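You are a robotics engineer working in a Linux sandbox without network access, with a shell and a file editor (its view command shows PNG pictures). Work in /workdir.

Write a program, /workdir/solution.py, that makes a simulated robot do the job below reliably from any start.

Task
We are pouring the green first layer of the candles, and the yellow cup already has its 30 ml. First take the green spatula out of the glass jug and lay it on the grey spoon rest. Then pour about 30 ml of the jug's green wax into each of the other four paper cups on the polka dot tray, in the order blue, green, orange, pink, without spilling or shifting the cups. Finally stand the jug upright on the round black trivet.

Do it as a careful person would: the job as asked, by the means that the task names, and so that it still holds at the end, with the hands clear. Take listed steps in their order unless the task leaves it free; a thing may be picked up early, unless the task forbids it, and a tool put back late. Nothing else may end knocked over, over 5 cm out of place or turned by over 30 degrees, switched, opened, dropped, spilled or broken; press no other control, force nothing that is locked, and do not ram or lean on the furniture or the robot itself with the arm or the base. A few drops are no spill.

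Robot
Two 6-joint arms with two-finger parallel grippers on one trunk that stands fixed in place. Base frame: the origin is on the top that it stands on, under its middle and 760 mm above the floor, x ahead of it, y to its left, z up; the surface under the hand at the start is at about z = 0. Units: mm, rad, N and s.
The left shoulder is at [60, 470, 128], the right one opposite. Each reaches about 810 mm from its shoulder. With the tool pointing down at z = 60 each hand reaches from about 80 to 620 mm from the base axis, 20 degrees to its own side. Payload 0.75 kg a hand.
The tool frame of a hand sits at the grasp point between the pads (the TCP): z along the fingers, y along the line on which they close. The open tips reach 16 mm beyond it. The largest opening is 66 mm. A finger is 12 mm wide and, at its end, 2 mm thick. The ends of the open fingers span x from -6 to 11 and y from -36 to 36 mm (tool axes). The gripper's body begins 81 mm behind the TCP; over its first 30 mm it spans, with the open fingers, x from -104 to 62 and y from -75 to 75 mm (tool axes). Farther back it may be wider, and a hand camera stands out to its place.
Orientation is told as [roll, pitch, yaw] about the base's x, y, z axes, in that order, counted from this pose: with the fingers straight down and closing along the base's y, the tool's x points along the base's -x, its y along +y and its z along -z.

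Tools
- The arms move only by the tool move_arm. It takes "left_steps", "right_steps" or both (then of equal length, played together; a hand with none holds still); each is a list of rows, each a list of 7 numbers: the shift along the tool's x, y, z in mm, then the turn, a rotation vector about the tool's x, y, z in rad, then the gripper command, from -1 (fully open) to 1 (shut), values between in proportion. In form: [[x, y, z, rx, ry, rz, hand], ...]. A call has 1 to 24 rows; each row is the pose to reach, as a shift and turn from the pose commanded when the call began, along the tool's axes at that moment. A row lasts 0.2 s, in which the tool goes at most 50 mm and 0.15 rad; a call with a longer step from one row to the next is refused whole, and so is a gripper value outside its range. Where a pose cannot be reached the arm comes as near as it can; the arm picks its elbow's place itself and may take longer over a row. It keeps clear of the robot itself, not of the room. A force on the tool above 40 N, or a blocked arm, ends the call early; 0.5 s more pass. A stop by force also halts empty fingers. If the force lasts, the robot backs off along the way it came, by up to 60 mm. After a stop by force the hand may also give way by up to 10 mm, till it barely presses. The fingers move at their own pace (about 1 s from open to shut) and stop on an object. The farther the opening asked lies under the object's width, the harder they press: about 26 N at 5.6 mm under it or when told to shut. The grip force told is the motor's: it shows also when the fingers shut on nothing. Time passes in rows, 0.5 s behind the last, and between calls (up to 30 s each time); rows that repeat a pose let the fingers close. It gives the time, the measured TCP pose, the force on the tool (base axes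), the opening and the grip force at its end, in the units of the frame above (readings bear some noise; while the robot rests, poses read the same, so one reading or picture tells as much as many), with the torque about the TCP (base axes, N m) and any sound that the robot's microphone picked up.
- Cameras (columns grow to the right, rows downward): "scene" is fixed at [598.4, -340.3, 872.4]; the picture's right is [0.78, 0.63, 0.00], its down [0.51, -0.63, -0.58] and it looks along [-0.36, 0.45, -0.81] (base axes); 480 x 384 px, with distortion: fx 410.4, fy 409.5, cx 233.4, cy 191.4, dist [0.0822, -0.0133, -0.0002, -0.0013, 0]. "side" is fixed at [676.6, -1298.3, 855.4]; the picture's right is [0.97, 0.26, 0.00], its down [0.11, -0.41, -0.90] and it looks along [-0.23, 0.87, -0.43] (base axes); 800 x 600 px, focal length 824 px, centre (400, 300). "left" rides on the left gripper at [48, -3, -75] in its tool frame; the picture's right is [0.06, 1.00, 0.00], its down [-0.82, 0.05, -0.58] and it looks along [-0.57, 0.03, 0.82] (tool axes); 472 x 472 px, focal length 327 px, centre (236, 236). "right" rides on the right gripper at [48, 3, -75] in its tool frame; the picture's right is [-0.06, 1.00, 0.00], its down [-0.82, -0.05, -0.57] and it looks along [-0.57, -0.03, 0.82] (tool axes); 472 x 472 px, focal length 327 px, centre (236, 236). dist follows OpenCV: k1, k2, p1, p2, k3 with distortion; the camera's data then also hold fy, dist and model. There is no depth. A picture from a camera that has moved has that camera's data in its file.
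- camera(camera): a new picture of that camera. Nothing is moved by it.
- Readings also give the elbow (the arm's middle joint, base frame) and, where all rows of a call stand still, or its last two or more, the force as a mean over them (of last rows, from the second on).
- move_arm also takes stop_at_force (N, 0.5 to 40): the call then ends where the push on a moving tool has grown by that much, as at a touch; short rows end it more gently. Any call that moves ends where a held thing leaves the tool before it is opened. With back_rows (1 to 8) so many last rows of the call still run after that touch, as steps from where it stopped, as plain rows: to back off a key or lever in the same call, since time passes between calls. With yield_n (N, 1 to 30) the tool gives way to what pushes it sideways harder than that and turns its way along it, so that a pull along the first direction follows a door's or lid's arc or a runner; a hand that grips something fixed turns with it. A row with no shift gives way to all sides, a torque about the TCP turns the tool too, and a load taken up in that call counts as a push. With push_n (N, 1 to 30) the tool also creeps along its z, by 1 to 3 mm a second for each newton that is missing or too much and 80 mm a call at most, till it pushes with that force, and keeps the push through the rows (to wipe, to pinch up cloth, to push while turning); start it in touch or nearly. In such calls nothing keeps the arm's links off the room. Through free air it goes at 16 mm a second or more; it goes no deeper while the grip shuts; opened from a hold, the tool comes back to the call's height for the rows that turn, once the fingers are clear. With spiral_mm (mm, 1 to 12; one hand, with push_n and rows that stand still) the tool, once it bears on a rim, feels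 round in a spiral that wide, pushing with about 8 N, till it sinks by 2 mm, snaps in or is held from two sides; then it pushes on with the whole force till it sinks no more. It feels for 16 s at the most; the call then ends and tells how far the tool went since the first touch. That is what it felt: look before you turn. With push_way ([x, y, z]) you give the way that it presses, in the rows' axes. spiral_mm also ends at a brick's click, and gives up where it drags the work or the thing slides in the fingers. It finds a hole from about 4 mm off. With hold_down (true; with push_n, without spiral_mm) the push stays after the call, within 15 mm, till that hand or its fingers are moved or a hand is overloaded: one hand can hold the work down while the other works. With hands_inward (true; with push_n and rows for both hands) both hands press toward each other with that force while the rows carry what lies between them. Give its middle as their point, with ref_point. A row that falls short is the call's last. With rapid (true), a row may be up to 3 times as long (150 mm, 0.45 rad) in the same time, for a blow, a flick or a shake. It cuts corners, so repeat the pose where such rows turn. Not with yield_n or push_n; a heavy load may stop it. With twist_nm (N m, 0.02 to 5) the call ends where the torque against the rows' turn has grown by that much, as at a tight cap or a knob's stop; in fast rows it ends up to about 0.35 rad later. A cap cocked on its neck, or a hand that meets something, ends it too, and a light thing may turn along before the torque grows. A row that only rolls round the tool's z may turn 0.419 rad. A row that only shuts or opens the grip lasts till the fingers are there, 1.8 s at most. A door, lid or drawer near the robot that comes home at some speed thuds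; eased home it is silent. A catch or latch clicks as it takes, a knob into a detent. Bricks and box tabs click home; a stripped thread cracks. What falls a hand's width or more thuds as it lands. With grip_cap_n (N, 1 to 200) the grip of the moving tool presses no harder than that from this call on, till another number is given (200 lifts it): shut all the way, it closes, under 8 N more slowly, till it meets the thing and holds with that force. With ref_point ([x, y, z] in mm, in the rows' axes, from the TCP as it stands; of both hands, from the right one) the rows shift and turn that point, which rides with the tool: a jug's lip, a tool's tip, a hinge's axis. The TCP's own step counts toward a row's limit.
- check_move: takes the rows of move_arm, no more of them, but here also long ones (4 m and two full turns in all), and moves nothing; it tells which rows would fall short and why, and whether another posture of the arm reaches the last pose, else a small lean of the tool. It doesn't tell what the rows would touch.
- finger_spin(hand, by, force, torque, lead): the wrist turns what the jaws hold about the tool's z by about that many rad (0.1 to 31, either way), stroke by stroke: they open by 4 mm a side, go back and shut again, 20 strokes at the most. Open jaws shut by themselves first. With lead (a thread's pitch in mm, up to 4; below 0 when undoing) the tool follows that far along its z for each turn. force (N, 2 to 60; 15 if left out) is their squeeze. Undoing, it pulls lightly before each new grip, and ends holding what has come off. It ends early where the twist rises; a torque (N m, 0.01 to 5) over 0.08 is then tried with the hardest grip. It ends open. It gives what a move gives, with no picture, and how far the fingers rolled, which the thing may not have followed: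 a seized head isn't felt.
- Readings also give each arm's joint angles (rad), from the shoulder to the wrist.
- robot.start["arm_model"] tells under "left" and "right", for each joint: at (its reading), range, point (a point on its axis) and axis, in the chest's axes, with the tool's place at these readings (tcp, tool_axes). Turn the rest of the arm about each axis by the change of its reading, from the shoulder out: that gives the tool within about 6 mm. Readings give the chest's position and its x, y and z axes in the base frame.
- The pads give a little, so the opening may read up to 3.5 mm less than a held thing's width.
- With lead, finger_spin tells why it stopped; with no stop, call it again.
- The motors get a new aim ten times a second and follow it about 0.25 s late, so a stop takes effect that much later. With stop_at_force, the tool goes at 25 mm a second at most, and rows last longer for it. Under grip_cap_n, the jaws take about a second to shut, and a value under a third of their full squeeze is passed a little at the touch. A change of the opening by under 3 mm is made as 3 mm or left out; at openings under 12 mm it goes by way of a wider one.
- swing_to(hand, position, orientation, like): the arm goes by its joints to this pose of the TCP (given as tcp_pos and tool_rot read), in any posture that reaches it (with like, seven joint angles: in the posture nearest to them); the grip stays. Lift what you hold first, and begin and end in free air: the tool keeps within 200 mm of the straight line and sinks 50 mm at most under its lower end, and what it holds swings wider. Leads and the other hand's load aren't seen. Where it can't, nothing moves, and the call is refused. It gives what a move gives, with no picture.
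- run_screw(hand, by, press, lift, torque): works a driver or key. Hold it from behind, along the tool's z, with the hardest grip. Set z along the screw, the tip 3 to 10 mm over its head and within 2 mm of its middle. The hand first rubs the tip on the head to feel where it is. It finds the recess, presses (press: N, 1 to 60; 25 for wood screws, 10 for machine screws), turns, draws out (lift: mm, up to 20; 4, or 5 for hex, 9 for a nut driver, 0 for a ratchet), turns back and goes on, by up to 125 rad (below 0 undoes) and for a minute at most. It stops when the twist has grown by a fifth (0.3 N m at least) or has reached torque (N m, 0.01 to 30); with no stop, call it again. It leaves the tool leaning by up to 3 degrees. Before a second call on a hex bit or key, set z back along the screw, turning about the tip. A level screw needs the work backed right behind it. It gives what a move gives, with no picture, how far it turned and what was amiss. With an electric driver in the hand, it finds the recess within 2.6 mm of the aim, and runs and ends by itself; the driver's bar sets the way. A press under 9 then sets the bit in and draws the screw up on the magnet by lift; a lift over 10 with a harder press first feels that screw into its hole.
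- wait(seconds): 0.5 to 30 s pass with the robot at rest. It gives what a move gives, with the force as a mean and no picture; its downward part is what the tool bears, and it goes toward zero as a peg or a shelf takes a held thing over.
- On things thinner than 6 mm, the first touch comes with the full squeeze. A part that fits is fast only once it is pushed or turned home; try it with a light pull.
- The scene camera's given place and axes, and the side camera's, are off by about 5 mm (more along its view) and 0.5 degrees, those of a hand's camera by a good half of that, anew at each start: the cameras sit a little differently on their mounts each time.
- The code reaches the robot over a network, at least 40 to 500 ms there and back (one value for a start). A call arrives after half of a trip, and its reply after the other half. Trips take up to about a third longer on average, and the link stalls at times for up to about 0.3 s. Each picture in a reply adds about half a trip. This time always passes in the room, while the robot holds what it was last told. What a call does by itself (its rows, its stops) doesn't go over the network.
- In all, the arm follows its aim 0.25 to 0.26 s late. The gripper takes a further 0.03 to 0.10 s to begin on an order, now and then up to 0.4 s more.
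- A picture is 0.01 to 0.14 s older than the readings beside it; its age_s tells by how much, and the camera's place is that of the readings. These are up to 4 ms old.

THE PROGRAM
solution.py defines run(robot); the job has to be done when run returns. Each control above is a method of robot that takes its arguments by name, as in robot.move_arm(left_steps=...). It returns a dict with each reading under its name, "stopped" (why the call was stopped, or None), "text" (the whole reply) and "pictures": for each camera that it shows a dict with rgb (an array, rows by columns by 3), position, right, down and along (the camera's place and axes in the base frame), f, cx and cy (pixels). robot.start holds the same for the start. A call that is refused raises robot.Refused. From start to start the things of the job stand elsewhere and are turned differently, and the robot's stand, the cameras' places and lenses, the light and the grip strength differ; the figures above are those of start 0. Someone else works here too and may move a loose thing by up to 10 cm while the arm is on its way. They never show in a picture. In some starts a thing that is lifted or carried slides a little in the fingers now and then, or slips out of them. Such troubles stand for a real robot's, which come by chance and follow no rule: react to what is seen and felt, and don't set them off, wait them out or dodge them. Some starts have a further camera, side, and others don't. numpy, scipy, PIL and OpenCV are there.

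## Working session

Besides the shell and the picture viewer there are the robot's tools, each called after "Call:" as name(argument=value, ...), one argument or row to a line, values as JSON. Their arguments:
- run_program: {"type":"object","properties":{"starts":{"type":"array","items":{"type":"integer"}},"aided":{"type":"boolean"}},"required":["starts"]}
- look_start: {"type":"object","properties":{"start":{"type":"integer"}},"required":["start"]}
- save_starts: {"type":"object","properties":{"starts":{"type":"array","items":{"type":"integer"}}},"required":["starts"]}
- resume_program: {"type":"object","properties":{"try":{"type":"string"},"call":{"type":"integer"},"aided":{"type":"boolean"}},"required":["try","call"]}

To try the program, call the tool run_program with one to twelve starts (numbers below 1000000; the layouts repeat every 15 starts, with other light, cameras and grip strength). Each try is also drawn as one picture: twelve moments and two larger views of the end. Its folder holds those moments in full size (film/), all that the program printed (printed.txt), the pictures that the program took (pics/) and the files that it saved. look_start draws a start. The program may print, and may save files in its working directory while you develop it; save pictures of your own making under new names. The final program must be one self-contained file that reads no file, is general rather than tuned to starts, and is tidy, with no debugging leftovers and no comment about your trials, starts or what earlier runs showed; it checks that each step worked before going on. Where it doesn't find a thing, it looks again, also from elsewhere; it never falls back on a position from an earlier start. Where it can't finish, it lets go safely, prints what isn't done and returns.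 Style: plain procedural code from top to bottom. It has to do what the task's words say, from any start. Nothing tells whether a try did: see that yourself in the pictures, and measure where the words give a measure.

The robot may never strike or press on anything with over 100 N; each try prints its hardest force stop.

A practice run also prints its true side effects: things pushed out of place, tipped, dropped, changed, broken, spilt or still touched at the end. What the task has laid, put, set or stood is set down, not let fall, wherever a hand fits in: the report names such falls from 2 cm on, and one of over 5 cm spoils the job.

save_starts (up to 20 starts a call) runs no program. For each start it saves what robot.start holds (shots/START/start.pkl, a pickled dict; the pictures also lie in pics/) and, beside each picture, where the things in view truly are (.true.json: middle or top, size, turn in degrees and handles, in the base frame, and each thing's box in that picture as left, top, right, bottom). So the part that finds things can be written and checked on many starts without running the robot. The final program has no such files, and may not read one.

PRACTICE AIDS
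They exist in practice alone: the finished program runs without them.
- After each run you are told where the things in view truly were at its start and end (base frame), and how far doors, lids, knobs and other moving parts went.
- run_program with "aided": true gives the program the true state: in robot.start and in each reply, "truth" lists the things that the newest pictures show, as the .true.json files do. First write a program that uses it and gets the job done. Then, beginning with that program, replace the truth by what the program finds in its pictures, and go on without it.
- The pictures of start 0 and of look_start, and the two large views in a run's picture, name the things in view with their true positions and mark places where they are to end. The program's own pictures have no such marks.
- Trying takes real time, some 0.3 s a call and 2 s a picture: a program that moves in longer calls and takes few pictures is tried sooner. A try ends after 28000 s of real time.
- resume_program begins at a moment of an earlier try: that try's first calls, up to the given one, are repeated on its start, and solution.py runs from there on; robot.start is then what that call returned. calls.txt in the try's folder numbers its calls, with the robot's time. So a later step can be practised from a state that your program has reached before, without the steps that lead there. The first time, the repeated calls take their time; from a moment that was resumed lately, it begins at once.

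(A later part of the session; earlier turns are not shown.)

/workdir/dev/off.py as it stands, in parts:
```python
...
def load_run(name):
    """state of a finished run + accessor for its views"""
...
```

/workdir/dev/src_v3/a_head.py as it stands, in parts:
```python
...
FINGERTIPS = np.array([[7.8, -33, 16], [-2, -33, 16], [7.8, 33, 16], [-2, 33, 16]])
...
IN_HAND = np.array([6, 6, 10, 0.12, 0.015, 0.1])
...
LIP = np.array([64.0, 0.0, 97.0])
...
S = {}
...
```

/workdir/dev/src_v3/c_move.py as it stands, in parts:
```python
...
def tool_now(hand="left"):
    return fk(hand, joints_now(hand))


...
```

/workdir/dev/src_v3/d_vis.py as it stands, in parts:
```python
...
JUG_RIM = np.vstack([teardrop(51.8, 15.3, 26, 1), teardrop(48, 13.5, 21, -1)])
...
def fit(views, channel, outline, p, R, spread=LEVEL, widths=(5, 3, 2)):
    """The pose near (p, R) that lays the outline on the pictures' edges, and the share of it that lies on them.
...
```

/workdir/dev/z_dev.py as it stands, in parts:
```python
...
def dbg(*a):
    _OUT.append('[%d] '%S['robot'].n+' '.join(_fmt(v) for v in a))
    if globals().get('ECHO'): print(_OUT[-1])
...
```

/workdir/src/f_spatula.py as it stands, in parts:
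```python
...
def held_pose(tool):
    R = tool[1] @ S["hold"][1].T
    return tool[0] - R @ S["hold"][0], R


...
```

Call:
run_program(
  starts=[1,2,3,4,5,6],
)

```text
start 1: the program ran to its end; ended at 532 s after 372 calls; force stops 0; side effects: none; picture: runs/019_start1/film.png
truly, at the start (base frame, mm): silicone spatula middle [447.0, 195.0, 94.0], turned 73.0 degrees; spoon rest middle [260.0, 270.0, 15.0], turned -90.0 degrees; glass measuring jug middle [448.0, 171.0, 49.0], turned -132.0 degrees; wicked paper cup middle [333.0, -59.0, 44.0], turned 35.0 degrees; wicked paper cup middle [246.0, -58.0, 44.0], turned -50.0 degrees; wicked paper cup middle [285.0, 60.0, 44.0], turned 8.0 degrees; wicked paper cup middle [391.0, 28.0, 44.0], turned 20.0 degrees; trivet top [580.0, 40.0, 18.0], turned -90.0 degrees; steel wax pitcher middle [363.0, -576.0, 48.0], turned 60.0 degrees; candle wick middle [304.0, 37.0, 76.0]; craft stick middle [332.0, 415.0, 1.0], turned -66.0 degrees; craft stick middle [262.0, 419.0, 1.0], turned -88.0 degrees; left hot plate heat dial middle [473.0, -545.0, 43.0], turned to 210.0 degrees (shut 210.0, open 0.0); craft stick middle [232.0, 424.0, 1.0], turned -91.0 degrees; craft stick middle [287.0, 447.0, 1.0], turned -81.0 degrees; craft stick middle [247.0, 441.0, 1.0], turned -90.0 degrees
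truly, at the end (base frame, mm): silicone spatula middle [253.0, 265.0, 17.0], turned 89.0 degrees; spoon rest middle [259.0, 269.0, 15.0], turned -90.0 degrees; glass measuring jug middle [590.0, 61.0, 67.0], turned -96.0 degrees; wicked paper cup middle [333.0, -59.0, 44.0], turned 35.0 degrees; wicked paper cup middle [246.0, -58.0, 44.0], turned -50.0 degrees; wicked paper cup middle [285.0, 60.0, 44.0], turned 8.0 degrees; wicked paper cup middle [391.0, 28.0, 44.0], turned 20.0 degrees; trivet top [580.0, 40.0, 18.0], turned -90.0 degrees; steel wax pitcher middle [363.0, -576.0, 48.0], turned 60.0 degrees; craft stick middle [332.0, 415.0, 1.0], turned -66.0 degrees; steel wax pitcher middle [477.0, 456.0, 48.0], turned 10.0 degrees; craft stick middle [287.0, 447.0, 1.0], turned -81.0 degrees; craft stick middle [262.0, 419.0, 1.0], turned -88.0 degrees; craft stick middle [247.0, 441.0, 1.0], turned -90.0 degrees; left hot plate heat dial middle [473.0, -545.0, 43.0], turned to 210.0 degrees (shut 210.0, open 0.0); craft stick middle [232.0, 424.0, 1.0], turned -91.0 degrees
truly, parts that move: left hot plate heat dial turns from 210 (shut) to 0 (open) degrees: 210 at the start, 210 to 210 on the way, 210 at the end
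blue cup: 33 ml
green cup: 30 ml
orange cup: 28 ml
pink cup: 28 ml

start 2: the program ran to its end; ended at 811 s after 433 calls; force stops 0; side effects: none; picture: runs/019_start2/film.png
truly, at the start (base frame, mm): silicone spatula middle [447.0, 195.0, 94.0], turned 73.0 degrees; spoon rest middle [260.0, 270.0, 15.0], turned -90.0 degrees; glass measuring jug middle [448.0, 171.0, 49.0], turned -132.0 degrees; wicked paper cup middle [333.0, -59.0, 44.0], turned 35.0 degrees; wicked paper cup middle [246.0, -58.0, 44.0], turned -50.0 degrees; wicked paper cup middle [283.0, 57.0, 44.0], turned -120.0 degrees; wicked paper cup middle [391.0, 28.0, 44.0], turned 20.0 degrees; trivet top [580.0, 40.0, 18.0], turned -90.0 degrees; candle wick middle [348.0, -32.0, 80.0]; candle wick middle [218.0, -66.0, 68.0]; candle wick middle [347.0, -146.0, 82.0]; candle wick middle [385.0, -8.0, 77.0]; candle wick middle [253.0, 56.0, 76.0]; wicked paper cup middle [317.0, -149.0, 44.0], turned -65.0 degrees; polka dot tray middle [303.0, -29.0, 20.0], turned -112.0 degrees; craft stick middle [332.0, 415.0, 1.0], turned -66.0 degrees
truly, at the end (base frame, mm): silicone spatula middle [261.0, 275.0, 18.0], turned 90.0 degrees; spoon rest middle [264.0, 270.0, 15.0], turned -90.0 degrees; glass measuring jug middle [580.0, 52.0, 67.0], turned -103.0 degrees; wicked paper cup middle [333.0, -59.0, 44.0], turned 35.0 degrees; wicked paper cup middle [246.0, -58.0, 44.0], turned -50.0 degrees; wicked paper cup middle [283.0, 57.0, 44.0], turned -120.0 degrees; wicked paper cup middle [391.0, 28.0, 44.0], turned 20.0 degrees; trivet top [580.0, 40.0, 18.0], turned -90.0 degrees; steel wax pitcher middle [363.0, -576.0, 48.0], turned 60.0 degrees; craft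 stick middle [332.0, 415.0, 1.0], turned -66.0 degrees; craft stick middle [287.0, 447.0, 1.0], turned -81.0 degrees; steel wax pitcher middle [477.0, 456.0, 48.0], turned 10.0 degrees; left hot plate heat dial middle [473.0, -545.0, 43.0], turned to 210.0 degrees (shut 210.0, open 0.0); craft stick middle [262.0, 419.0, 1.0], turned -88.0 degrees; craft stick middle [247.0, 441.0, 1.0], turned -90.0 degrees; craft stick middle [233.0, 424.0, 1.0], turned -92.0 degrees
truly, parts that move: left hot plate heat dial turns from 210 (shut) to 0 (open) degrees: 210 at the start, 210 to 210 on the way, 210 at the end
blue cup: 34 ml
green cup: 34 ml
orange cup: 29 ml
pink cup: 28 ml

start 3: the program ran to its end; ended at 614 s after 393 calls; force stops 0; side effects: none; picture: runs/019_start3/film.png
truly, at the start (base frame, mm): silicone spatula middle [447.0, 195.0, 94.0], turned 73.0 degrees; spoon rest middle [260.0, 270.0, 15.0], turned -90.0 degrees; glass measuring jug middle [448.0, 171.0, 49.0], turned -132.0 degrees; wicked paper cup middle [333.0, -59.0, 44.0], turned 35.0 degrees; wicked paper cup middle [246.0, -58.0, 44.0], turned -50.0 degrees; wicked paper cup middle [285.0, 64.0, 44.0], turned -12.0 degrees; wicked paper cup middle [391.0, 28.0, 44.0], turned 20.0 degrees; trivet top [580.0, 40.0, 18.0], turned -90.0 degrees; candle wick middle [348.0, -32.0, 80.0]; candle wick middle [218.0, -66.0, 68.0]; candle wick middle [347.0, -146.0, 82.0]; candle wick middle [295.0, 36.0, 76.0]; candle wick middle [385.0, -8.0, 77.0]; wicked paper cup middle [317.0, -149.0, 44.0], turned -65.0 degrees; polka dot tray middle [303.0, -29.0, 20.0], turned -112.0 degrees; craft stick middle [332.0, 415.0, 1.0], turned -66.0 degrees
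truly, at the end (base frame, mm): silicone spatula middle [256.0, 275.0, 17.0], turned 90.0 degrees; spoon rest middle [261.0, 270.0, 15.0], turned -91.0 degrees; glass measuring jug middle [584.0, 62.0, 67.0], turned -95.0 degrees; wicked paper cup middle [333.0, -59.0, 44.0], turned 35.0 degrees; wicked paper cup middle [246.0, -58.0, 44.0], turned -50.0 degrees; wicked paper cup middle [285.0, 64.0, 44.0], turned -12.0 degrees; wicked paper cup middle [391.0, 28.0, 44.0], turned 20.0 degrees; trivet top [580.0, 40.0, 18.0], turned -90.0 degrees; steel wax pitcher middle [363.0, -576.0, 48.0], turned 60.0 degrees; steel wax pitcher middle [477.0, 456.0, 48.0], turned 10.0 degrees; craft stick middle [319.0, 423.0, 1.0], turned -66.0 degrees; craft stick middle [287.0, 447.0, 1.0], turned -81.0 degrees; left hot plate heat dial middle [473.0, -545.0, 43.0], turned to 210.0 degrees (shut 210.0, open 0.0); craft stick middle [262.0, 419.0, 1.0], turned -88.0 degrees; craft stick middle [247.0, 441.0, 1.0], turned -90.0 degrees; craft stick middle [233.0, 424.0, 1.0], turned -92.0 degrees
truly, parts that move: left hot plate heat dial turns from 210 (shut) to 0 (open) degrees: 210 at the start, 210 to 210 on the way, 210 at the end
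blue cup: 29 ml
green cup: 31 ml
orange cup: 30 ml
pink cup: 28 ml

start 4: the program ran to its end; ended at 562 s after 319 calls; force stops 0; side effects: none; picture: runs/019_start4/film.png
truly, at the start (base frame, mm): silicone spatula middle [447.0, 195.0, 94.0], turned 73.0 degrees; spoon rest middle [260.0, 270.0, 15.0], turned -90.0 degrees; glass measuring jug middle [448.0, 171.0, 49.0], turned -132.0 degrees; wicked paper cup middle [333.0, -59.0, 44.0], turned 35.0 degrees; wicked paper cup middle [246.0, -58.0, 44.0], turned -50.0 degrees; wicked paper cup middle [282.0, 57.0, 44.0], turned 34.0 degrees; wicked paper cup middle [391.0, 28.0, 44.0], turned 20.0 degrees; trivet top [580.0, 40.0, 18.0], turned -90.0 degrees; candle wick middle [348.0, -32.0, 80.0]; candle wick middle [347.0, -146.0, 82.0]; candle wick middle [218.0, -66.0, 68.0]; candle wick middle [385.0, -8.0, 77.0]; candle wick middle [309.0, 45.0, 76.0]; wicked paper cup middle [317.0, -149.0, 44.0], turned -65.0 degrees; polka dot tray middle [303.0, -29.0, 20.0], turned -112.0 degrees; craft stick middle [332.0, 415.0, 1.0], turned -66.0 degrees
truly, at the end (base frame, mm): silicone spatula middle [266.0, 274.0, 18.0], turned 90.0 degrees; spoon rest middle [265.0, 270.0, 15.0], turned -91.0 degrees; glass measuring jug middle [590.0, 59.0, 67.0], turned -97.0 degrees; wicked paper cup middle [333.0, -59.0, 44.0], turned 35.0 degrees; wicked paper cup middle [246.0, -58.0, 44.0], turned -50.0 degrees; wicked paper cup middle [282.0, 57.0, 44.0], turned 34.0 degrees; wicked paper cup middle [391.0, 28.0, 44.0], turned 20.0 degrees; trivet top [580.0, 40.0, 18.0], turned -90.0 degrees; steel wax pitcher middle [363.0, -576.0, 48.0], turned 60.0 degrees; steel wax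 pitcher middle [477.0, 456.0, 48.0], turned 10.0 degrees; craft stick middle [332.0, 415.0, 1.0], turned -66.0 degrees; craft stick middle [287.0, 447.0, 1.0], turned -81.0 degrees; left hot plate heat dial middle [473.0, -545.0, 43.0], turned to 210.0 degrees (shut 210.0, open 0.0); craft stick middle [262.0, 419.0, 1.0], turned -88.0 degrees; craft stick middle [247.0, 441.0, 1.0], turned -90.0 degrees; craft stick middle [233.0, 424.0, 1.0], turned -92.0 degrees
truly, parts that move: left hot plate heat dial turns from 210 (shut) to 0 (open) degrees: 210 at the start, 210 to 210 on the way, 210 at the end
blue cup: 30 ml
green cup: 31 ml
orange cup: 31 ml
pink cup: 29 ml

start 5: the program ran to its end; ended at 481 s after 336 calls; force stops 0; side effects: none; picture: runs/019_start5/film.png
truly, at the start (base frame, mm): silicone spatula middle [447.0, 195.0, 94.0], turned 73.0 degrees; spoon rest middle [260.0, 270.0, 15.0], turned -90.0 degrees; glass measuring jug middle [448.0, 171.0, 49.0], turned -132.0 degrees; wicked paper cup middle [333.0, -59.0, 44.0], turned 35.0 degrees; wicked paper cup middle [246.0, -58.0, 44.0], turned -50.0 degrees; wicked paper cup middle [291.0, 54.0, 44.0], turned 1.0 degrees; wicked paper cup middle [391.0, 28.0, 44.0], turned 20.0 degrees; trivet top [580.0, 40.0, 18.0], turned -90.0 degrees; candle wick middle [348.0, -32.0, 80.0]; candle wick middle [218.0, -66.0, 68.0]; candle wick middle [347.0, -146.0, 82.0]; candle wick middle [307.0, 29.0, 76.0]; candle wick middle [385.0, -8.0, 77.0]; wicked paper cup middle [317.0, -149.0, 44.0], turned -65.0 degrees; polka dot tray middle [303.0, -29.0, 20.0], turned -112.0 degrees; craft stick middle [262.0, 419.0, 1.0], turned -88.0 degrees
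truly, at the end (base frame, mm): silicone spatula middle [256.0, 267.0, 17.0], turned 89.0 degrees; spoon rest middle [258.0, 269.0, 14.0], turned -87.0 degrees; glass measuring jug middle [594.0, 80.0, 67.0], turned -95.0 degrees; wicked paper cup middle [333.0, -59.0, 44.0], turned 35.0 degrees; wicked paper cup middle [246.0, -58.0, 44.0], turned -50.0 degrees; wicked paper cup middle [291.0, 54.0, 44.0], turned 1.0 degrees; wicked paper cup middle [391.0, 28.0, 44.0], turned 20.0 degrees; trivet top [580.0, 40.0, 18.0], turned -90.0 degrees; steel wax pitcher middle [363.0, -576.0, 48.0], turned 60.0 degrees; craft stick middle [332.0, 415.0, 1.0], turned -66.0 degrees; craft stick middle [287.0, 447.0, 1.0], turned -81.0 degrees; steel wax pitcher middle [477.0, 456.0, 48.0], turned 10.0 degrees; craft stick middle [262.0, 419.0, 1.0], turned -88.0 degrees; craft stick middle [247.0, 441.0, 1.0], turned -90.0 degrees; left hot plate heat dial middle [473.0, -545.0, 43.0], turned to 210.0 degrees (shut 210.0, open 0.0); craft stick middle [233.0, 424.0, 1.0], turned -92.0 degrees
truly, parts that move: left hot plate heat dial turns from 210 (shut) to 0 (open) degrees: 210 at the start, 210 to 210 on the way, 210 at the end
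blue cup: 32 ml
green cup: 30 ml
orange cup: 32 ml
pink cup: 28 ml

start 6: the program ran to its end; ended at 628 s after 452 calls; force stops 0; side effects: none; picture: runs/019_start6/film.png
truly, at the start (base frame, mm): silicone spatula middle [447.0, 195.0, 94.0], turned 73.0 degrees; spoon rest middle [260.0, 270.0, 15.0], turned -90.0 degrees; glass measuring jug middle [448.0, 171.0, 49.0], turned -132.0 degrees; wicked paper cup middle [333.0, -59.0, 44.0], turned 35.0 degrees; wicked paper cup middle [246.0, -58.0, 44.0], turned -50.0 degrees; wicked paper cup middle [283.0, 74.0, 44.0], turned 84.0 degrees; wicked paper cup middle [391.0, 28.0, 44.0], turned 20.0 degrees; trivet top [580.0, 40.0, 18.0], turned -90.0 degrees; candle wick middle [310.0, 87.0, 76.0]; candle wick middle [385.0, -8.0, 77.0]; candle wick middle [348.0, -31.0, 80.0]; steel wax pitcher middle [363.0, -576.0, 48.0], turned 60.0 degrees; left hot plate heat dial middle [473.0, -545.0, 43.0], turned to 210.0 degrees (shut 210.0, open 0.0); candle wick middle [218.0, -66.0, 68.0]; polka dot tray middle [303.0, -29.0, 20.0], turned -112.0 degrees; craft stick middle [332.0, 415.0, 1.0], turned -66.0 degrees
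truly, at the end (base frame, mm): silicone spatula middle [258.0, 274.0, 18.0], turned 92.0 degrees; spoon rest middle [258.0, 270.0, 15.0], turned -88.0 degrees; glass measuring jug middle [591.0, 63.0, 67.0], turned -96.0 degrees; wicked paper cup middle [333.0, -59.0, 44.0], turned 35.0 degrees; wicked paper cup middle [246.0, -58.0, 44.0], turned -50.0 degrees; wicked paper cup middle [283.0, 74.0, 44.0], turned 84.0 degrees; wicked paper cup middle [391.0, 28.0, 44.0], turned 20.0 degrees; trivet top [580.0, 40.0, 18.0], turned -90.0 degrees; steel wax pitcher middle [363.0, -576.0, 48.0], turned 60.0 degrees; craft stick middle [332.0, 415.0, 1.0], turned -66.0 degrees; craft stick middle [287.0, 447.0, 1.0], turned -81.0 degrees; steel wax pitcher middle [477.0, 456.0, 48.0], turned 10.0 degrees; craft stick middle [261.0, 419.0, 1.0], turned -89.0 degrees; craft stick middle [247.0, 441.0, 1.0], turned -90.0 degrees; left hot plate heat dial middle [473.0, -545.0, 43.0], turned to 210.0 degrees (shut 210.0, open 0.0); craft stick middle [232.0, 424.0, 1.0], turned -91.0 degrees
truly, parts that move: left hot plate heat dial turns from 210 (shut) to 0 (open) degrees: 210 at the start, 210 to 210 on the way, 210 at the end
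blue cup: 30 ml
green cup: 32 ml
orange cup: 33 ml
pink cup: 29 ml
```

```bash
cd /workdir; for s in 1 2 3 4 5 6; do echo == $s; grep -E "INJECT|FAILED|!!|REFUSED|standing|still there|cpu|spatula in|on rest|at spatula|spatula grip|gripped|cups again|\] cup |Trace" runs/019_start$s/dbg.txt | cut -c1-130; done
```

```text
== 1
[29] find spoon rest [266. 261.   0.] [262. 271.   0.] 92.0 score 0.80
[29] INJECT spoon rest ((-45 50 0) 20)
[39] spatula in jug [448.7 196.4  96.6] [14.6 51.2 84.6] share 0.82
[39] spatula grip 37 0
[45] at spatula [0.7 1.6 1.2] share 0.90
[50] gripped 17.7 [-1.   0.8  0.4]
[60] still there spoon rest [-1.6  5.3 -0. ] turn 8.4 share 0.11
[63] find spoon rest [217.  322.4   0. ] [261.  262.4   0. ] 88.0 score 0.80
[67] find spoon rest [261.  262.4   0. ] [261.  264.4   0. ] 88.0 score 0.81
[67] FAILED move_spatula () the spoon rest has been moved
[73] still there spoon rest [-0.7  0.6 -0. ] turn -0.3 share 0.70
[74] spatula in hand [-2.9 -1.5 -6.9] [ 7.6  0.2 -0.4] share 0.97 17.7
[92] on rest [-77.7  11.9  23.2] [71.9  4.4 15.4] score 0.63 share 0.99
[103] still there jug [-2.  -1.3 -0. ] turn -3.0 share 0.54
[108] still there jug [-1.8 -1.  -0. ] turn -2.3 share 0.53
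[116] gripped 9.7 [ 0.3 -1.9  0.3]
[127] cup blue [0.  0.2 0.3] ml 0.0
[167] INJECT cup green (15 -60 0)
[174] cups again blue:[335.7 -59.5   0. ] green:[249.1 -59.4   0. ] orange:[287.   58.1   0. ] pink:[393.2  26.3   0. ] yellow:[ 3
[174] FAILED pour (green) the green cup is not where it was
[180] cup green [-0.3  1.1 -0.2] ml 0.0
[224] cup orange [-0.6  1.9  0.1] ml 0.0
[263] INJECT cup pink (20 -50 0)
[272] cups again blue:[335.6 -57.8   0. ] green:[248.8 -58.3  -0. ] orange:[286.9  60.3   0. ] pink:[393.2  28.4   0. ] yellow:[ 3
[272] FAILED pour (pink) the pink cup is not where it was
[278] cup pink [-0.3  0.1  0.4] ml 0.0
[331] INJECT trivet ((-20 70 0) 0)
[338] still there trivet [ 3.1  4.  -0. ] turn -0.0 share 0.07
[340] FAILED stand_jug () the trivet has been moved
[351] still there trivet [3.8 2.4 0. ] turn 5.5 share 0.42
[356] still there trivet [4.6 4.  0. ] turn 0.5 share 0.43
[371] standing [ 0.1  3.5 -0.8] 2.7 -97.4 score 0.40 share 0.70
cpu 35 robot 532 calls 372
== 2
[29] find spoon rest [272. 267.   0.] [266. 271.   0.] 92.0 score 0.82
[38] spatula in jug [454.3 198.7  94.4] [15.9 51.5 84.2] share 0.78
[38] INJECT spatula
[38] spatula grip 37 0
[43] at spatula [-0.  0.  0.] share 0.00
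[44] FAILED move_spatula () the spatula has been moved
[48] find spoon rest [266.  273.1   0. ] [266.  271.1   0. ] 92.0 score 0.82
[56] spatula in jug [454.2 198.9  94.5] [15.9 51.6 84.2] share 0.79
[56] spatula grip 37 0
[62] at spatula [-0.3 -0.5  2.1] share 0.87
[70] gripped 18.0 [-0.3  1.1  1.9]
[80] still there spoon rest [ 3.8 -9.6 -0. ] turn 0.1 share 0.55
[81] spatula in hand [ 4.5 -4.9  1.1] [9.2 0.5 0.1] share 0.99 18.0
[95] on rest [-66.4   2.9  18.5] [83.6  3.7 18.2] score 0.78 share 0.99
[101] INJECT jug ((-20 70 0) -15)
[105] still there jug [0. 0. 0.] turn -0.0 share 0.00
[105] FAILED pour (blue) the jug has been moved
[123] still there jug [ 3.  -3.1 -0. ] turn -1.9 share 0.53
[128] still there jug [ 3.2 -2.8  0. ] turn -12.2 share 0.53
[136] gripped 9.7 [-0.  -2.5 -0.2]
[141] INJECT cup blue (30 40 0)
[153] cups again blue:[341.2 -57.5   0. ] green:[254.4 -57.3   0. ] orange:[290.6  57.2   0. ] pink:[398.6  28.3   0. ] yellow:[ 3
[153] FAILED pour (blue) the blue cup is not where it was
[160] cup blue [ 0.7  0.2 -0.1] ml 0.0
[254] cup green [0.8 0.4 0.1] ml 0.0
[295] INJECT cup orange (14 6 0)
[303] cups again blue:[342.6 -56.9   0. ] green:[255.2 -56.9   0. ] orange:[291.8  58.    0. ] pink:[400.   29.2   0. ] yellow:[ 3
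[303] FAILED pour (orange) the orange cup is not where it was
[307] cup orange [1.  0.2 0.2] ml 0.0
[353] cup pink [ 0.7 -0.9  0.6] ml 0.0
[412] still there trivet [0.9 0.8 0. ] turn -0.2 share 0.49
[417] still there trivet [1.  0.7 0. ] turn 0.1 share 0.53
[432] standing [-4.2  2.5 -1.8] 1.2 -102.8 score 0.40 share 0.68
cpu 42 robot 811 calls 433
== 3
[29] find spoon rest [260. 264.   0.] [258. 270.   0.] 92.0 score 0.81
[39] spatula in jug [444.5 195.5  96.5] [15.  51.1 84.6] share 0.78
[39] spatula grip 37 0
[44] at spatula [0.6 1.2 1.5] share 0.97
[49] gripped 17.5 [-0.6  0.9 -0.1]
[53] INJECT drop
[56] !! move_arm None (heard: thud)
[64] FAILED move_spatula () the spatula is not in the hand
[68] find spoon rest [257.4 272.2   0. ] [257.4 270.2   0. ] 92.0 score 0.80
[77] spatula in jug [388.4 167.5  91.1] [-47.9   1.4  87.8] share 0.02
[82] spatula grip 8 0
[86] at spatula [0.5 0.9 3.4] share 1.00
[89] gripped 17.7 [-4.8 -1.1 -0.6]
[94] FAILED move_spatula () the spatula is not in the hand
[98] find spoon rest [257.3 272.3   0. ] [257.3 270.3   0. ] 92.0 score 0.79
[107] spatula in jug [407.9 183.8  90.8] [-9.2 55.7 82.6] share 0.02
[111] spatula grip 8 0
[115] at spatula [0.5 0.9 2.2] share 0.99
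[118] gripped 17.7 [ 0.1 -0.5 -0.6]
[126] still there spoon rest [ -2.5 -10.4  -0. ] turn 0.2 share 0.61
[127] spatula in hand [-0.7 -0.4 -6.4] [ 7.8 -1.2  0.7] share 1.00 17.7
[142] on rest [-66.6   5.9  20.3] [83.4  6.9 16.6] score 0.72 share 1.00
[153] still there jug [-1.9 -0.7 -0. ] turn 0.4 share 0.51
[158] still there jug [-2.  -0.6 -0. ] turn 1.9 share 0.50
[163] gripped 11.1 [ 0.2 -1.8  0.2]
[174] cup blue [0.6 0.2 0.1] ml 0.0
[219] cup green [ 0.3 -0.4 -0. ] ml 0.0
[269] cup orange [-0.6  0.1 -0.5] ml 0.0
[315] cup pink [-0.   1.   0.2] ml 0.0
[373] still there trivet [0.3 1.  0. ] turn 0.0 share 0.49
[377] still there trivet [0.2 0.8 0. ] turn 0.1 share 0.52
[392] standing [ 2.3  5.3 -0.7] 1.5 8.5 score 0.40 share 0.64
cpu 37 robot 614 calls 393
== 4
[29] find spoon rest [257. 264.   0.] [255. 270.   0.] 92.0 score 0.80
[39] spatula in jug [441.7 194.3  94.3] [15.8 51.4 84.3] share 0.82
[39] spatula grip 37 0
[43] at spatula [ 0.2 -0.2  3. ] share 0.91
[50] gripped 17.4 [-0.5  1.1 -0.1]
[58] still there spoon rest [ -0.4 -10.5  -0. ] turn -0.4 share 0.58
[59] spatula in hand [ 1.8 -5.8  2.7] [10.5  0.5  0.1] share 0.95 17.4
[76] on rest [-69.5   0.6  16.5] [80.5  1.4 16.4] score 0.78 share 0.99
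[87] still there jug [ 0.8 -2.9 -0. ] turn 1.1 share 0.55
[92] still there jug [ 1.  -2.8 -0. ] turn -2.1 share 0.54
[100] gripped 9.9 [ 0.5 -1.6  0.1]
[105] INJECT slide (0 14 -8)
[111] cup blue [ 0.4 -0.5  0.2] ml 0.0
[159] cup green [0.3 0.3 0.4] ml 0.0
[175] INJECT slide while pouring
[196] INJECT slide (0 -14 8)
[201] cup orange [0.8 0.9 0.3] ml 0.0
[246] cup pink [ 1.2 -0.6  0.3] ml 0.0
[300] still there trivet [ 0.8 -0.2  0. ] turn 0.1 share 0.47
[304] still there trivet [ 0.6 -0.3  0. ] turn -0.1 share 0.51
[318] standing [ 4.2 -1.5 -0.4] 0.8 1.3 score 0.43 share 0.62
cpu 33 robot 562 calls 319
== 5
[29] find spoon rest [266. 264.   0.] [266. 270.   0.] 92.0 score 0.79
[29] INJECT spoon rest ((-10 22 0) 0)
[44] spatula in jug [452.  194.1  94.9] [15.7 51.2 84.4] share 0.84
[44] spatula grip 37 0
[48] at spatula [0.3 0.6 2.4] share 0.90
[55] gripped 17.9 [-0.8  0.9  0.9]
[65] still there spoon rest [  6.8 -17.4   0. ] turn 0.9 share 0.25
[70] find spoon rest [255.5 292.7   0. ] [265.5 262.7   0. ] 88.0 score 0.82
[70] FAILED move_spatula () the spoon rest has been moved
[76] still there spoon rest [-0.9  0.5 -0. ] turn 0.3 share 0.58
[77] spatula in hand [-0.7  0.8 -4.2] [ 8.4 -0.6 -0. ] share 1.00 17.9
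[94] on rest [-74.8  10.2  22.3] [74.4 -3.5 14.9] score 0.64 share 0.99
[100] INJECT jug ((10 15 0) 0)
[104] still there jug [ -9.3 -11.   -0. ] turn -4.4 share 0.39
[104] FAILED pour (blue) the jug has been moved
[116] still there jug [-1.7 -1.3 -0. ] turn 1.8 share 0.54
[120] still there jug [-1.4 -1.2 -0. ] turn 2.4 share 0.55
[128] gripped 9.5 [-0.5 -2.5 -0. ]
[133] INJECT cup blue (-90 -30 0)
[143] cups again blue:[335.9 -61.1   0. ] green:[249.4 -60.4  -0. ] orange:[294.5  51.    0. ] pink:[394.1  24.2   0. ] yellow:[ 3
[143] FAILED pour (blue) the blue cup is not where it was
[148] cup blue [-0.2  1.2 -0.1] ml 0.0
[173] cup green [-0.3  0.9 -0.2] ml 0.0
[219] cup orange [-0.6  1.4 -0.1] ml 0.0
[260] INJECT cup pink (0 9 0)
[264] cup pink [-0.1 -7.4  0.4] ml 0.0
[309] INJECT trivet ((10 22 0) 0)
[316] still there trivet [ -1.6 -10.7   0. ] turn -1.8 share 0.43
[320] still there trivet [-1.3 -3.1  0. ] turn 4.3 share 0.28
[335] standing [2.  2.2 0.5] 1.0 4.9 score 0.41 share 0.61
cpu 33 robot 480 calls 336
== 6
[29] find spoon rest [746.  48.   0.] [742. -16.   0.] -80.0 score 0.37
[33] find spoon rest [302. -72.   0.] [190. -84.   0.] 72.0 score 0.34
[37] find spoon rest [270.   0.   0.] [204. -56.   0.] 84.0 score 0.37
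[41] find spoon rest [510.   0.   0.] [526.  24.   0.] 168.0 score 0.37
[45] find spoon rest [270. 220.   0.] [264. 268.   0.] 88.0 score 0.71
[49] find spoon rest [264. 268.   0.] [264. 270.   0.] 92.0 score 0.78
[59] spatula in jug [449.9 195.5  92. ] [16.7 51.8 83.9] share 0.80
[59] spatula grip 37 0
[63] at spatula [-0.   0.1  2.2] share 0.93
[70] gripped 17.4 [-0.8  1.9  1.2]
[73] INJECT drop
[85] FAILED move_spatula () the spatula is not in the hand
[89] find spoon rest [263.1 271.    0. ] [263.1 271.    0. ] 92.0 score 0.80
[98] spatula in jug [408.  190.8  88.6] [-22.   43.5  87.3] share 0.03
[103] spatula grip 8 0
[108] at spatula [-0.2 -0.4  1.9] share 0.99
[115] gripped 0.0 [ 0.2 -0.2  1.2]
[123] FAILED move_spatula () the spatula is not in the hand
[127] find spoon rest [262.9 271.6  -0. ] [262.9 271.6  -0. ] 92.0 score 0.80
[134] INJECT jug ((0 0 0) -30)
[136] spatula in jug [417.2 185.4  93.5] [-48.1  37.9  79.1] share 0.04
[140] spatula grip 8 0
[146] at spatula [ 0.6 -0.9  1. ] share 1.00
[150] gripped 0.0 [-0.  -1.   1.3]
[158] FAILED move_spatula () the spatula is not in the hand
[162] find spoon rest [262.9 271.6   0. ] [262.9 271.6   0. ] 92.0 score 0.79
[171] spatula in jug [419.8 184.   93.4] [-48.8  39.7  77.7] share 0.04
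[175] spatula grip 8 0
[181] at spatula [ 0.4 -0.7  0.8] share 0.99
[189] gripped 17.8 [-2.1 -0.1 -2.8]
[200] still there spoon rest [-0.8 -8.  -0. ] turn 0.3 share 0.58
[201] spatula in hand [ -1.2   2.9 -10.5] [-0.6 -5.8  1.4] share 0.67 17.6
[216] on rest [-69.1   0.8  17.6] [80.8 -4.1 14.4] score 0.74 share 0.97
[227] still there jug [-2.2 -0.1 -0. ] turn 2.3 share 0.52
[231] still there jug [-2.2 -0.5  0. ] turn 2.3 share 0.52
[238] gripped 10.2 [-0.7 -2.8  0.5]
[249] cup blue [-0.2  0.6  0.8] ml 0.0
[292] cup green [-0.8 -0.9  0.7] ml 0.0
[335] cup orange [-3.3 -0.6  0.9] ml 0.0
[379] cup pink [-1.4  1.8  1.1] ml 0.0
[432] still there trivet [-1.   0.7  0. ] turn 0.5 share 0.42
[436] still there trivet [4.4 3.1 0. ] turn 2.6 share 0.45
[451] standing [ 3.4 -1.8 -1.7] 0.6 -77.8 score 0.40 share 0.66
cpu 42 robot 628 calls 452
```

```bash
cd /workdir; python dev/stat.py 019; echo; grep -E "^\[(1[4-9][0-9]|2[0-5][0-9])\]" runs/019_start2/dbg.txt | grep -vE "see cup" | awk '/see jug/{s=$0; sub(/.*see jug/,"",s); next} {print substr($0,1,90), s; s=""}' | cut -c1-150; grep fill runs/019_start2/dbg.txt; python - <<'E'
exec(open('/workdir/dev/off.py').read())
for s,calls in ((3,(89,118)),(6,(115,150,189))):
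    log,V=load_run(f'019_start{s}')
    for n in calls:
        S['reply']=log[n][2]; p,R=tool_now(); print(s,n,p,(p+FINGERTIPS*[1,.25,1]@R.T)[:,2],log[n][2]['left_gripper_width'],log[n][2]['left_contact_force'])
E
```

```text
start1 fill (166.8 159.9 160.2) 47.0 first 49.2 b33.4 g30.4 o28.4 p26.8 p28.4* | pre 0.0 | stand -95 [ 0.1  3.5 -0.8] 2.7 -97.4 FAILFAILFAILFAIL 
start2 fill (166.2 173.2 161.8) 25 first 48.8 b34.4 g33.7 o28.6 p24.6 p26.8* p28.1* | pre 0.0 | stand -100 [-4.2  2.5 -1.8] 1.2 -102.8 FAILFAILFAILFAIL 
start3 fill (162.7 155.3 163.7) 46.8 first 48.1 b28.8 g31.0 o29.7 p27.7 | pre 0.0 | stand -95 [ 2.3  5.3 -0.7] 1.5 8.5 FAILFAIL !!
start4 fill (165.8 167.6 158.3) 46.4 first 48.6 b30.5 g31.0 o30.9 p28.9 | pre 0.0 | stand -95 [ 4.2 -1.5 -0.4] 0.8 1.3  
start5 fill (161.6 162.1 153.0) 52.9 first 48.8 b31.5 g30.4 o31.8 p28.5 | pre 0.0 | stand -95 [2.  2.2 0.5] 1.0 4.9 FAILFAILFAIL 
start6 fill (163.4 170.2 149.3) 46.7 first 48.9 b30.4 g32.4 o33.3 p28.9 | pre 0.0 | stand -95 [ 3.4 -1.8 -1.7] 0.6 -77.8 FAILFAILFAIL 
final-level 8.5 +- 2.2; final-reading 7.7 +- 2.3; final 30.2 +- 2.3 [-0.22997916 21.81000102]

[141]     jug model [454.  173.4 223.7] -131.7 -0.0 -0.4 w 9.0 truth () 
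[141] INJECT cup blue (30 40 0) 
[142] plan -105 slack 0.40 320 0 60 48 way 0.29 watch 0.21 
[148]     jug model [397.4  79.3 230. ] -105.0 9.2 -0.1 w 9.0 truth () 
[153] cups again blue:[341.2 -57.5   0. ] green:[254.4 -57.3   0. ] orange:[290.6  57.2    
[153] FAILED pour (blue) the blue cup is not where it was 
[154] plan -111 slack 0.37 320 0 60 48 way 0.29 watch 0.38 
[160]     jug model [377.4  35.7 226.7] -111.0 9.3 -0.5 w 9.0 truth () 
[160] cup blue [ 0.7  0.2 -0.1] ml 0.0 
[163]     jug model [379.1  39.8 229.1] -111.0 20.0 -0.0 w 9.0 truth ()  [-3.2  3.7  0.4] (0 0 12) share 0.58
[164] poured blue 0.0 tilt 25  [2.  1.8 0.6] (0 0 12) share 0.55
[166]   t 413.2 tilt 20.9 20.5 ml 0.0 0 False  [4.2 1.1 0.1] (0 0 12) share 0.58
[168]   t 415.4 tilt 21.8 21.5 ml 0.0 0 False  [-0.5  0.5 -0.2] (0 0 12) share 0.58
[170]   t 417.7 tilt 22.7 22.6 ml 0.0 0 False  [-3.5  1.1  0.4] (0 0 12) share 0.55
[172]   t 420.1 tilt 23.6 23.4 ml 0.0 0 False  [ 3.2 -0.8 -0.6] (0 0 12) share 0.55
[174]   t 422.5 tilt 24.5 24.3 ml 0.0 0 False  [ 3.8 -0.9  1.2] (0 0 12) share 0.49
[176]   t 424.7 tilt 25.4 25.0 ml 0.0 0 False  [ 0.5 -0.6  0. ] (0 0 12) share 0.52
[178]   t 426.9 tilt 26.3 26.3 ml 0.0 0 False  [-0.2 -0.1 -0.7] (0 0 12) share 0.49
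[180]   t 429.1 tilt 27.2 26.9 ml 0.0 0 False  [ 1.  -0.4 -0.3] (0 0 12) share 0.46
[182]   t 431.5 tilt 28.1 28.1 ml 0.0 0 False  [ 3.4 -0.6  0.6] (0 0 12) share 0.48
[184]   t 434.0 tilt 29.0 28.6 ml 0.0 0 False  [-14.   5.  -1.] (0 0 12) share 0.49
[186]   t 437.1 tilt 29.9 30.0 ml 0.0 0 False  [ 0.8 -0.8  0.8] (0 0 12) share 0.52
[188]   t 439.5 tilt 30.8 30.5 ml 0.0 0 False  [ 1.8 -1.9 -0. ] (0 0 12) share 0.58
[190]   t 441.8 tilt 31.7 31.4 ml 0.0 0 False  [ 1.7 -2.   0.3] (0 0 12) share 0.59
[192]   t 444.1 tilt 32.6 32.2 ml 0.0 0 False  [ 0.2 -2.  -0.8] (0 0 12) share 0.58
[194]   t 446.4 tilt 33.5 33.1 ml 0.0 0 False  [ 0.9 -1.6  0. ] (0 0 12) share 0.58
[196]   t 448.7 tilt 34.4 34.0 ml 0.0 0 False  [ 0.3 -1.5 -0.2] (0 0 12) share 0.63
[198]   t 451.1 tilt 35.3 34.9 ml 0.0 0 False  [ 0.1 -1.6 -0. ] (0 0 12) share 0.62
[200]   t 453.4 tilt 36.2 35.8 ml 0.0 0 False  [ 0.4 -1.7  0. ] (0 0 12) share 0.63
[202]   t 455.6 tilt 37.1 36.6 ml 0.0 0 False  [-0.9 -1.2 -0.4] (0 0 12) share 0.63
[204]   t 458.2 tilt 38.0 37.4 ml 0.0 0 False  [-0.1 -1.5 -0. ] (0 0 12) share 0.62
[206]   t 460.4 tilt 38.9 38.4 ml 0.0 0 False  [-0.9 -1.9  0.7] (0 0 0) share 0.66
[208]   t 462.4 tilt 39.8 39.3 ml 0.0 0 False  [ 0.2 -1.5  0.1] (0 0 0) share 0.66
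[210]   t 464.5 tilt 40.7 40.1 ml 0.0 0 False  [ 0.1 -1.6  0.2] (0 0 0) share 0.67
[212]   t 466.6 tilt 41.6 41.4 ml 0.0 0 False  [ 0.1 -1.3  0.2] (0 0 0) share 0.68
[214]   t 468.6 tilt 42.5 41.9 ml 0.0 0 False  [-0.2 -1.  -0.1] (0 0 0) share 0.70
[216]   t 470.6 tilt 43.4 43.0 ml 0.0 0 False  [-0.3 -0.9 -0.5] (0 0 0) share 0.73
[218]   t 472.7 tilt 44.3 43.8 ml 0.0 0 False  [ 0.1 -0.9 -0.1] (0 0 0) share 0.72
[220]   t 474.8 tilt 45.2 44.5 ml 0.0 0 False  [-0.2 -1.3 -0.5] (0 0 0) share 0.74
[222]   t 476.7 tilt 46.1 45.7 ml 0.0 0 False  [ 0.4 -0.8 -0.3] (0 0 0) share 0.75
[224]   t 478.9 tilt 47.0 46.4 ml 0.0 0 False  [ 0.6  0.  -0.6] (0 0 0) share 0.78
[226]   t 480.9 tilt 47.9 47.1 ml 0.0 0 False  [ 1.  -0.  -0.6] (0 0 0) share 0.80
[228]   t 482.8 tilt 48.8 48.4 ml 0.0 0 True  [ 1.2 -0.2 -0.4] (0 0 0) share 0.83
[230]   t 484.9 tilt 49.1 48.4 ml 2.5 2.8 True  [ 0.9 -0.2 -0.4] (0 0 0) share 0.85
[232]   t 486.9 tilt 49.5 48.5 ml 3.9 5.0 True  [ 0.5  0.4 -0.7] (0 0 0) share 0.85
[234]   t 488.9 tilt 49.8 49.0 ml 8.1 8.1 True  [ 0.5  0.5 -0.5] (0 0 0) share 0.82
[236]   t 490.9 tilt 50.2 49.0 ml 11.6 11.5 True  [ 0.5  0.4 -0.6] (0 0 0) share 0.83
[238]   t 492.9 tilt 50.5 49.9 ml 15.2 14.9 True  [ 0.5  0.2 -0.5] (0 0 0) share 0.82
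[240]   t 495.0 tilt 50.7 49.9 ml 17.9 17.3 True  [ 0.9  0.2 -0.6] (0 0 0) share 0.84
[242]   t 497.0 tilt 50.9 50.3 ml 20.3 19.7 True  [ 0.3  0.1 -0.5] (0 0 0) share 0.84
[244]   t 499.0 tilt 51.2 50.6 ml 23.2 22.4 True  [ 1.3 -0.  -0.8] (0 0 0) share 0.83
[244]     jug model [379.   33.3 242. ] -111.2 50.6 -0.3 w 9.0 truth () 
[247] poured blue 34.4 tilt 51.2  [ 0.  -0.7 -0.2] (0 0 0) share 0.73
[249] plan -141 slack 0.22 320 20 60 13 way 0.25 watch 0.32 
[254]     jug model [336.7   8.8 248.6] -140.9 35.1 0.1 w 9.0 truth () 
[254] cup green [0.8 0.4 0.1] ml 0.0 
[257]     jug model [333.3   8.1 244.3] -140.7 46.0 0.3 w 9.0 truth ()  [-3.   3.3  2.4] (0 0 12) share 0.54
[258] poured green 0.0 tilt 51.2  [-1.7  1.  -1.1] (0 0 0) share 0.69
[101] fill (0.0 0.0 0.0) 25
[119] fill (166.2 173.2 161.8) 25
3 89 [363.9 364.2  19.2] [1.5 3.3 2.8 4.6] 17.7 [-8.3, 1.5, 12.0]
3 118 [319.1 343.3  18.3] [1.1 2.7 1.5 3.1] 17.7 [1.2, 2.1, 5.7]
6 115 [374.  342.7  20.6] [2.9 4.7 4.  5.8] 0.0 [-1.9, 1.8, 10.2]
6 150 [381.3 338.9  20.6] [3.1 4.7 3.9 5.5] 0.0 [-1.4, 2.3, 10.6]
6 189 [382.6 338.3  16.3] [-1.   0.6 -0.5  1.1] 17.8 [-6.3, 2.8, 1.5]
```

```bash
cd /workdir; python dev/stat.py 017 018 019 | tail -1; python - <<'E'
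import glob,re,numpy as np,pickle
rows=[]
for f in sorted(glob.glob('/workdir/runs/01[789]_*/dbg.txt')):
    seq=[]
    for l in open(f):
        m=re.match(r'\[\d+\]   t (\S+) tilt (\S+) (\S+) ml (\S+) (\S+) (\w+)',l)
        if m: seq.append([float(x) for x in m.groups()[:5]])
        m=re.match(r'\[\d+\] poured (\w+) (\S+)',l)
        if m:
            if len(seq)>5 and seq[-1][4]>0:
                s=np.array(seq); rows.append((['blue','green','orange','pink'].index(m.group(1)),s[-1,1],s[-1,3],s[-1,4],(s[-1,0]-s[-5,0])/4,s[-1,1]-s[-1,2],float(m.group(2))))
            seq=[]
r=np.array(rows); d=r[:,6]-r[:,3]
for k in range(4): print(k,(r[:,0]==k).sum(),'tilt %.1f level %.1f dip %.1f+-%.1f final %.1f+-%.1f'%(r[r[:,0]==k,1].mean(),r[r[:,0]==k,3].mean(),d[r[:,0]==k].mean(),d[r[:,0]==k].std(),r[r[:,0]==k,6].mean(),r[r[:,0]==k,6].std()),r[r[:,0]==k,6].min(),r[r[:,0]==k,6].max())
for cols,name in (([1],'tilt'),([1,4],'tilt,dt'),([1,4,5],'tilt,dt,lag')):
    A=np.c_[np.ones(len(r)),r[:,cols]]; c=np.linalg.lstsq(A,d,rcond=None)[0]; print(name,c.round(2),(d-A@c).std().round(2))
E
cat > dev/j5.py <<'E'
import sys; exec(open('/workdir/dev/off.py').read()); ECHO=False
for s in sys.argv[1:]:
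    st,C=pickle.load(open(f'/tmp/jug_{s}.pkl','rb')); S.clear(); S.update(st); c=C[-1]
    S['hold']=c['hold']; p,R=held_pose(c['tool']); o=[]
    for guess in ([0, 0, 0], [0, 11, 0], [0, -11, 0], [0, 0, -12], [0, 0, 12]):
        ps,Rs,sh=fit([c['view']], "light", JUG_RIM, p + R @ guess, R, IN_HAND, (10, 6, 4, 2.5)); o.append('%-22s'%('%s %.2f'%(np.rint((ps+Rs@LIP-p-R@LIP)@R).astype(int),sh)))
    print('%4s'%s,*o)
E
python dev/j5.py 23 28 101 102 103 104 105 106 107 108 112 115
```

```text
final-level 8.6 +- 1.8; final-reading 7.9 +- 2.2; final 30.5 +- 2.0 [-0.10454597 14.61509269]
0 29 tilt 50.6 level 22.2 dip 9.0+-2.2 final 31.2+-2.3 23.9 34.4
1 28 tilt 54.7 level 22.0 dip 9.2+-1.4 final 31.2+-1.5 26.9 33.7
2 29 tilt 59.3 level 21.9 dip 8.8+-1.7 final 30.7+-1.6 26.4 33.5
3 29 tilt 65.3 level 21.4 dip 7.5+-1.3 final 28.8+-1.3 24.6 31.4
tilt [14.62 -0.1 ] 1.71
tilt,dt [16.85 -0.11 -1.6 ] 1.6
tilt,dt,lag [18.14 -0.12 -1.59 -1.51] 1.55
  23 [ 2 -1  4] 0.77        [1 0 3] 0.75           [ 8 -7  9] 0.72        [ 4 -2 -4] 0.37        [ 3 -2  4] 0.77       
  28 [ 2 -2  4] 0.64        [ 1 -1  3] 0.64        [  9 -10  10] 0.59     [  0   9 -20] 0.22     [ 3 -3  4] 0.65       
 101 [-4 -7  5] 0.61        [-2 18 -7] 0.27        [-2 -8  6] 0.63        [  6   2 -17] 0.26     [-3 -7  5] 0.61       
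 102 [ 2 -2  2] 0.70        [ 1 -1  1] 0.72        [ 3 -4  2] 0.69        [ 2 -2  1] 0.69        [-2  2  2] 0.42       
 103 [-1 -1  6] 0.72        [-2  0  6] 0.73        [ 1 -4  9] 0.61        [  3   0 -18] 0.29     [-1 -1  6] 0.69       
 104 [ 3 -1  4] 0.72        [2 0 3] 0.74           [ -6 -13   5] 0.43     [ -3  13 -22] 0.30     [ 3 -1  4] 0.73       
 105 [ 1 -4  1] 0.76        [ 0 -3  1] 0.74        [ 3 -7  3] 0.72        [ 1 -4  1] 0.74        [-4  2  2] 0.53       
 106 [ 0 -3  3] 0.78        [-1 -1  2] 0.79        [ 2 -5  4] 0.75        [-4  3 -6] 0.41        [ 0 -3  3] 0.77       
 107 [4 0 4] 0.72           [3 0 3] 0.69           [-5  2 -2] 0.54        [-1  6 -2] 0.59        [ 4 -1  4] 0.70       
 108 [ 0 -4  2] 0.69        [-1 -3  1] 0.72        [ 1 -5  2] 0.70        [ 0 -4  2] 0.69        [-2 -1  4] 0.42       
 112 [-1 -3  2] 0.73        [-3 -1  1] 0.72        [ 0 -4  3] 0.73        [ -2  -3 -11] 0.41     [-1 -3  2] 0.73       
 115 [-2  3  2] 0.60        [-12  13  -6] 0.55     [  4 -11   2] 0.31     [  0  -2 -10] 0.28     [-3  4  2] 0.55       
```

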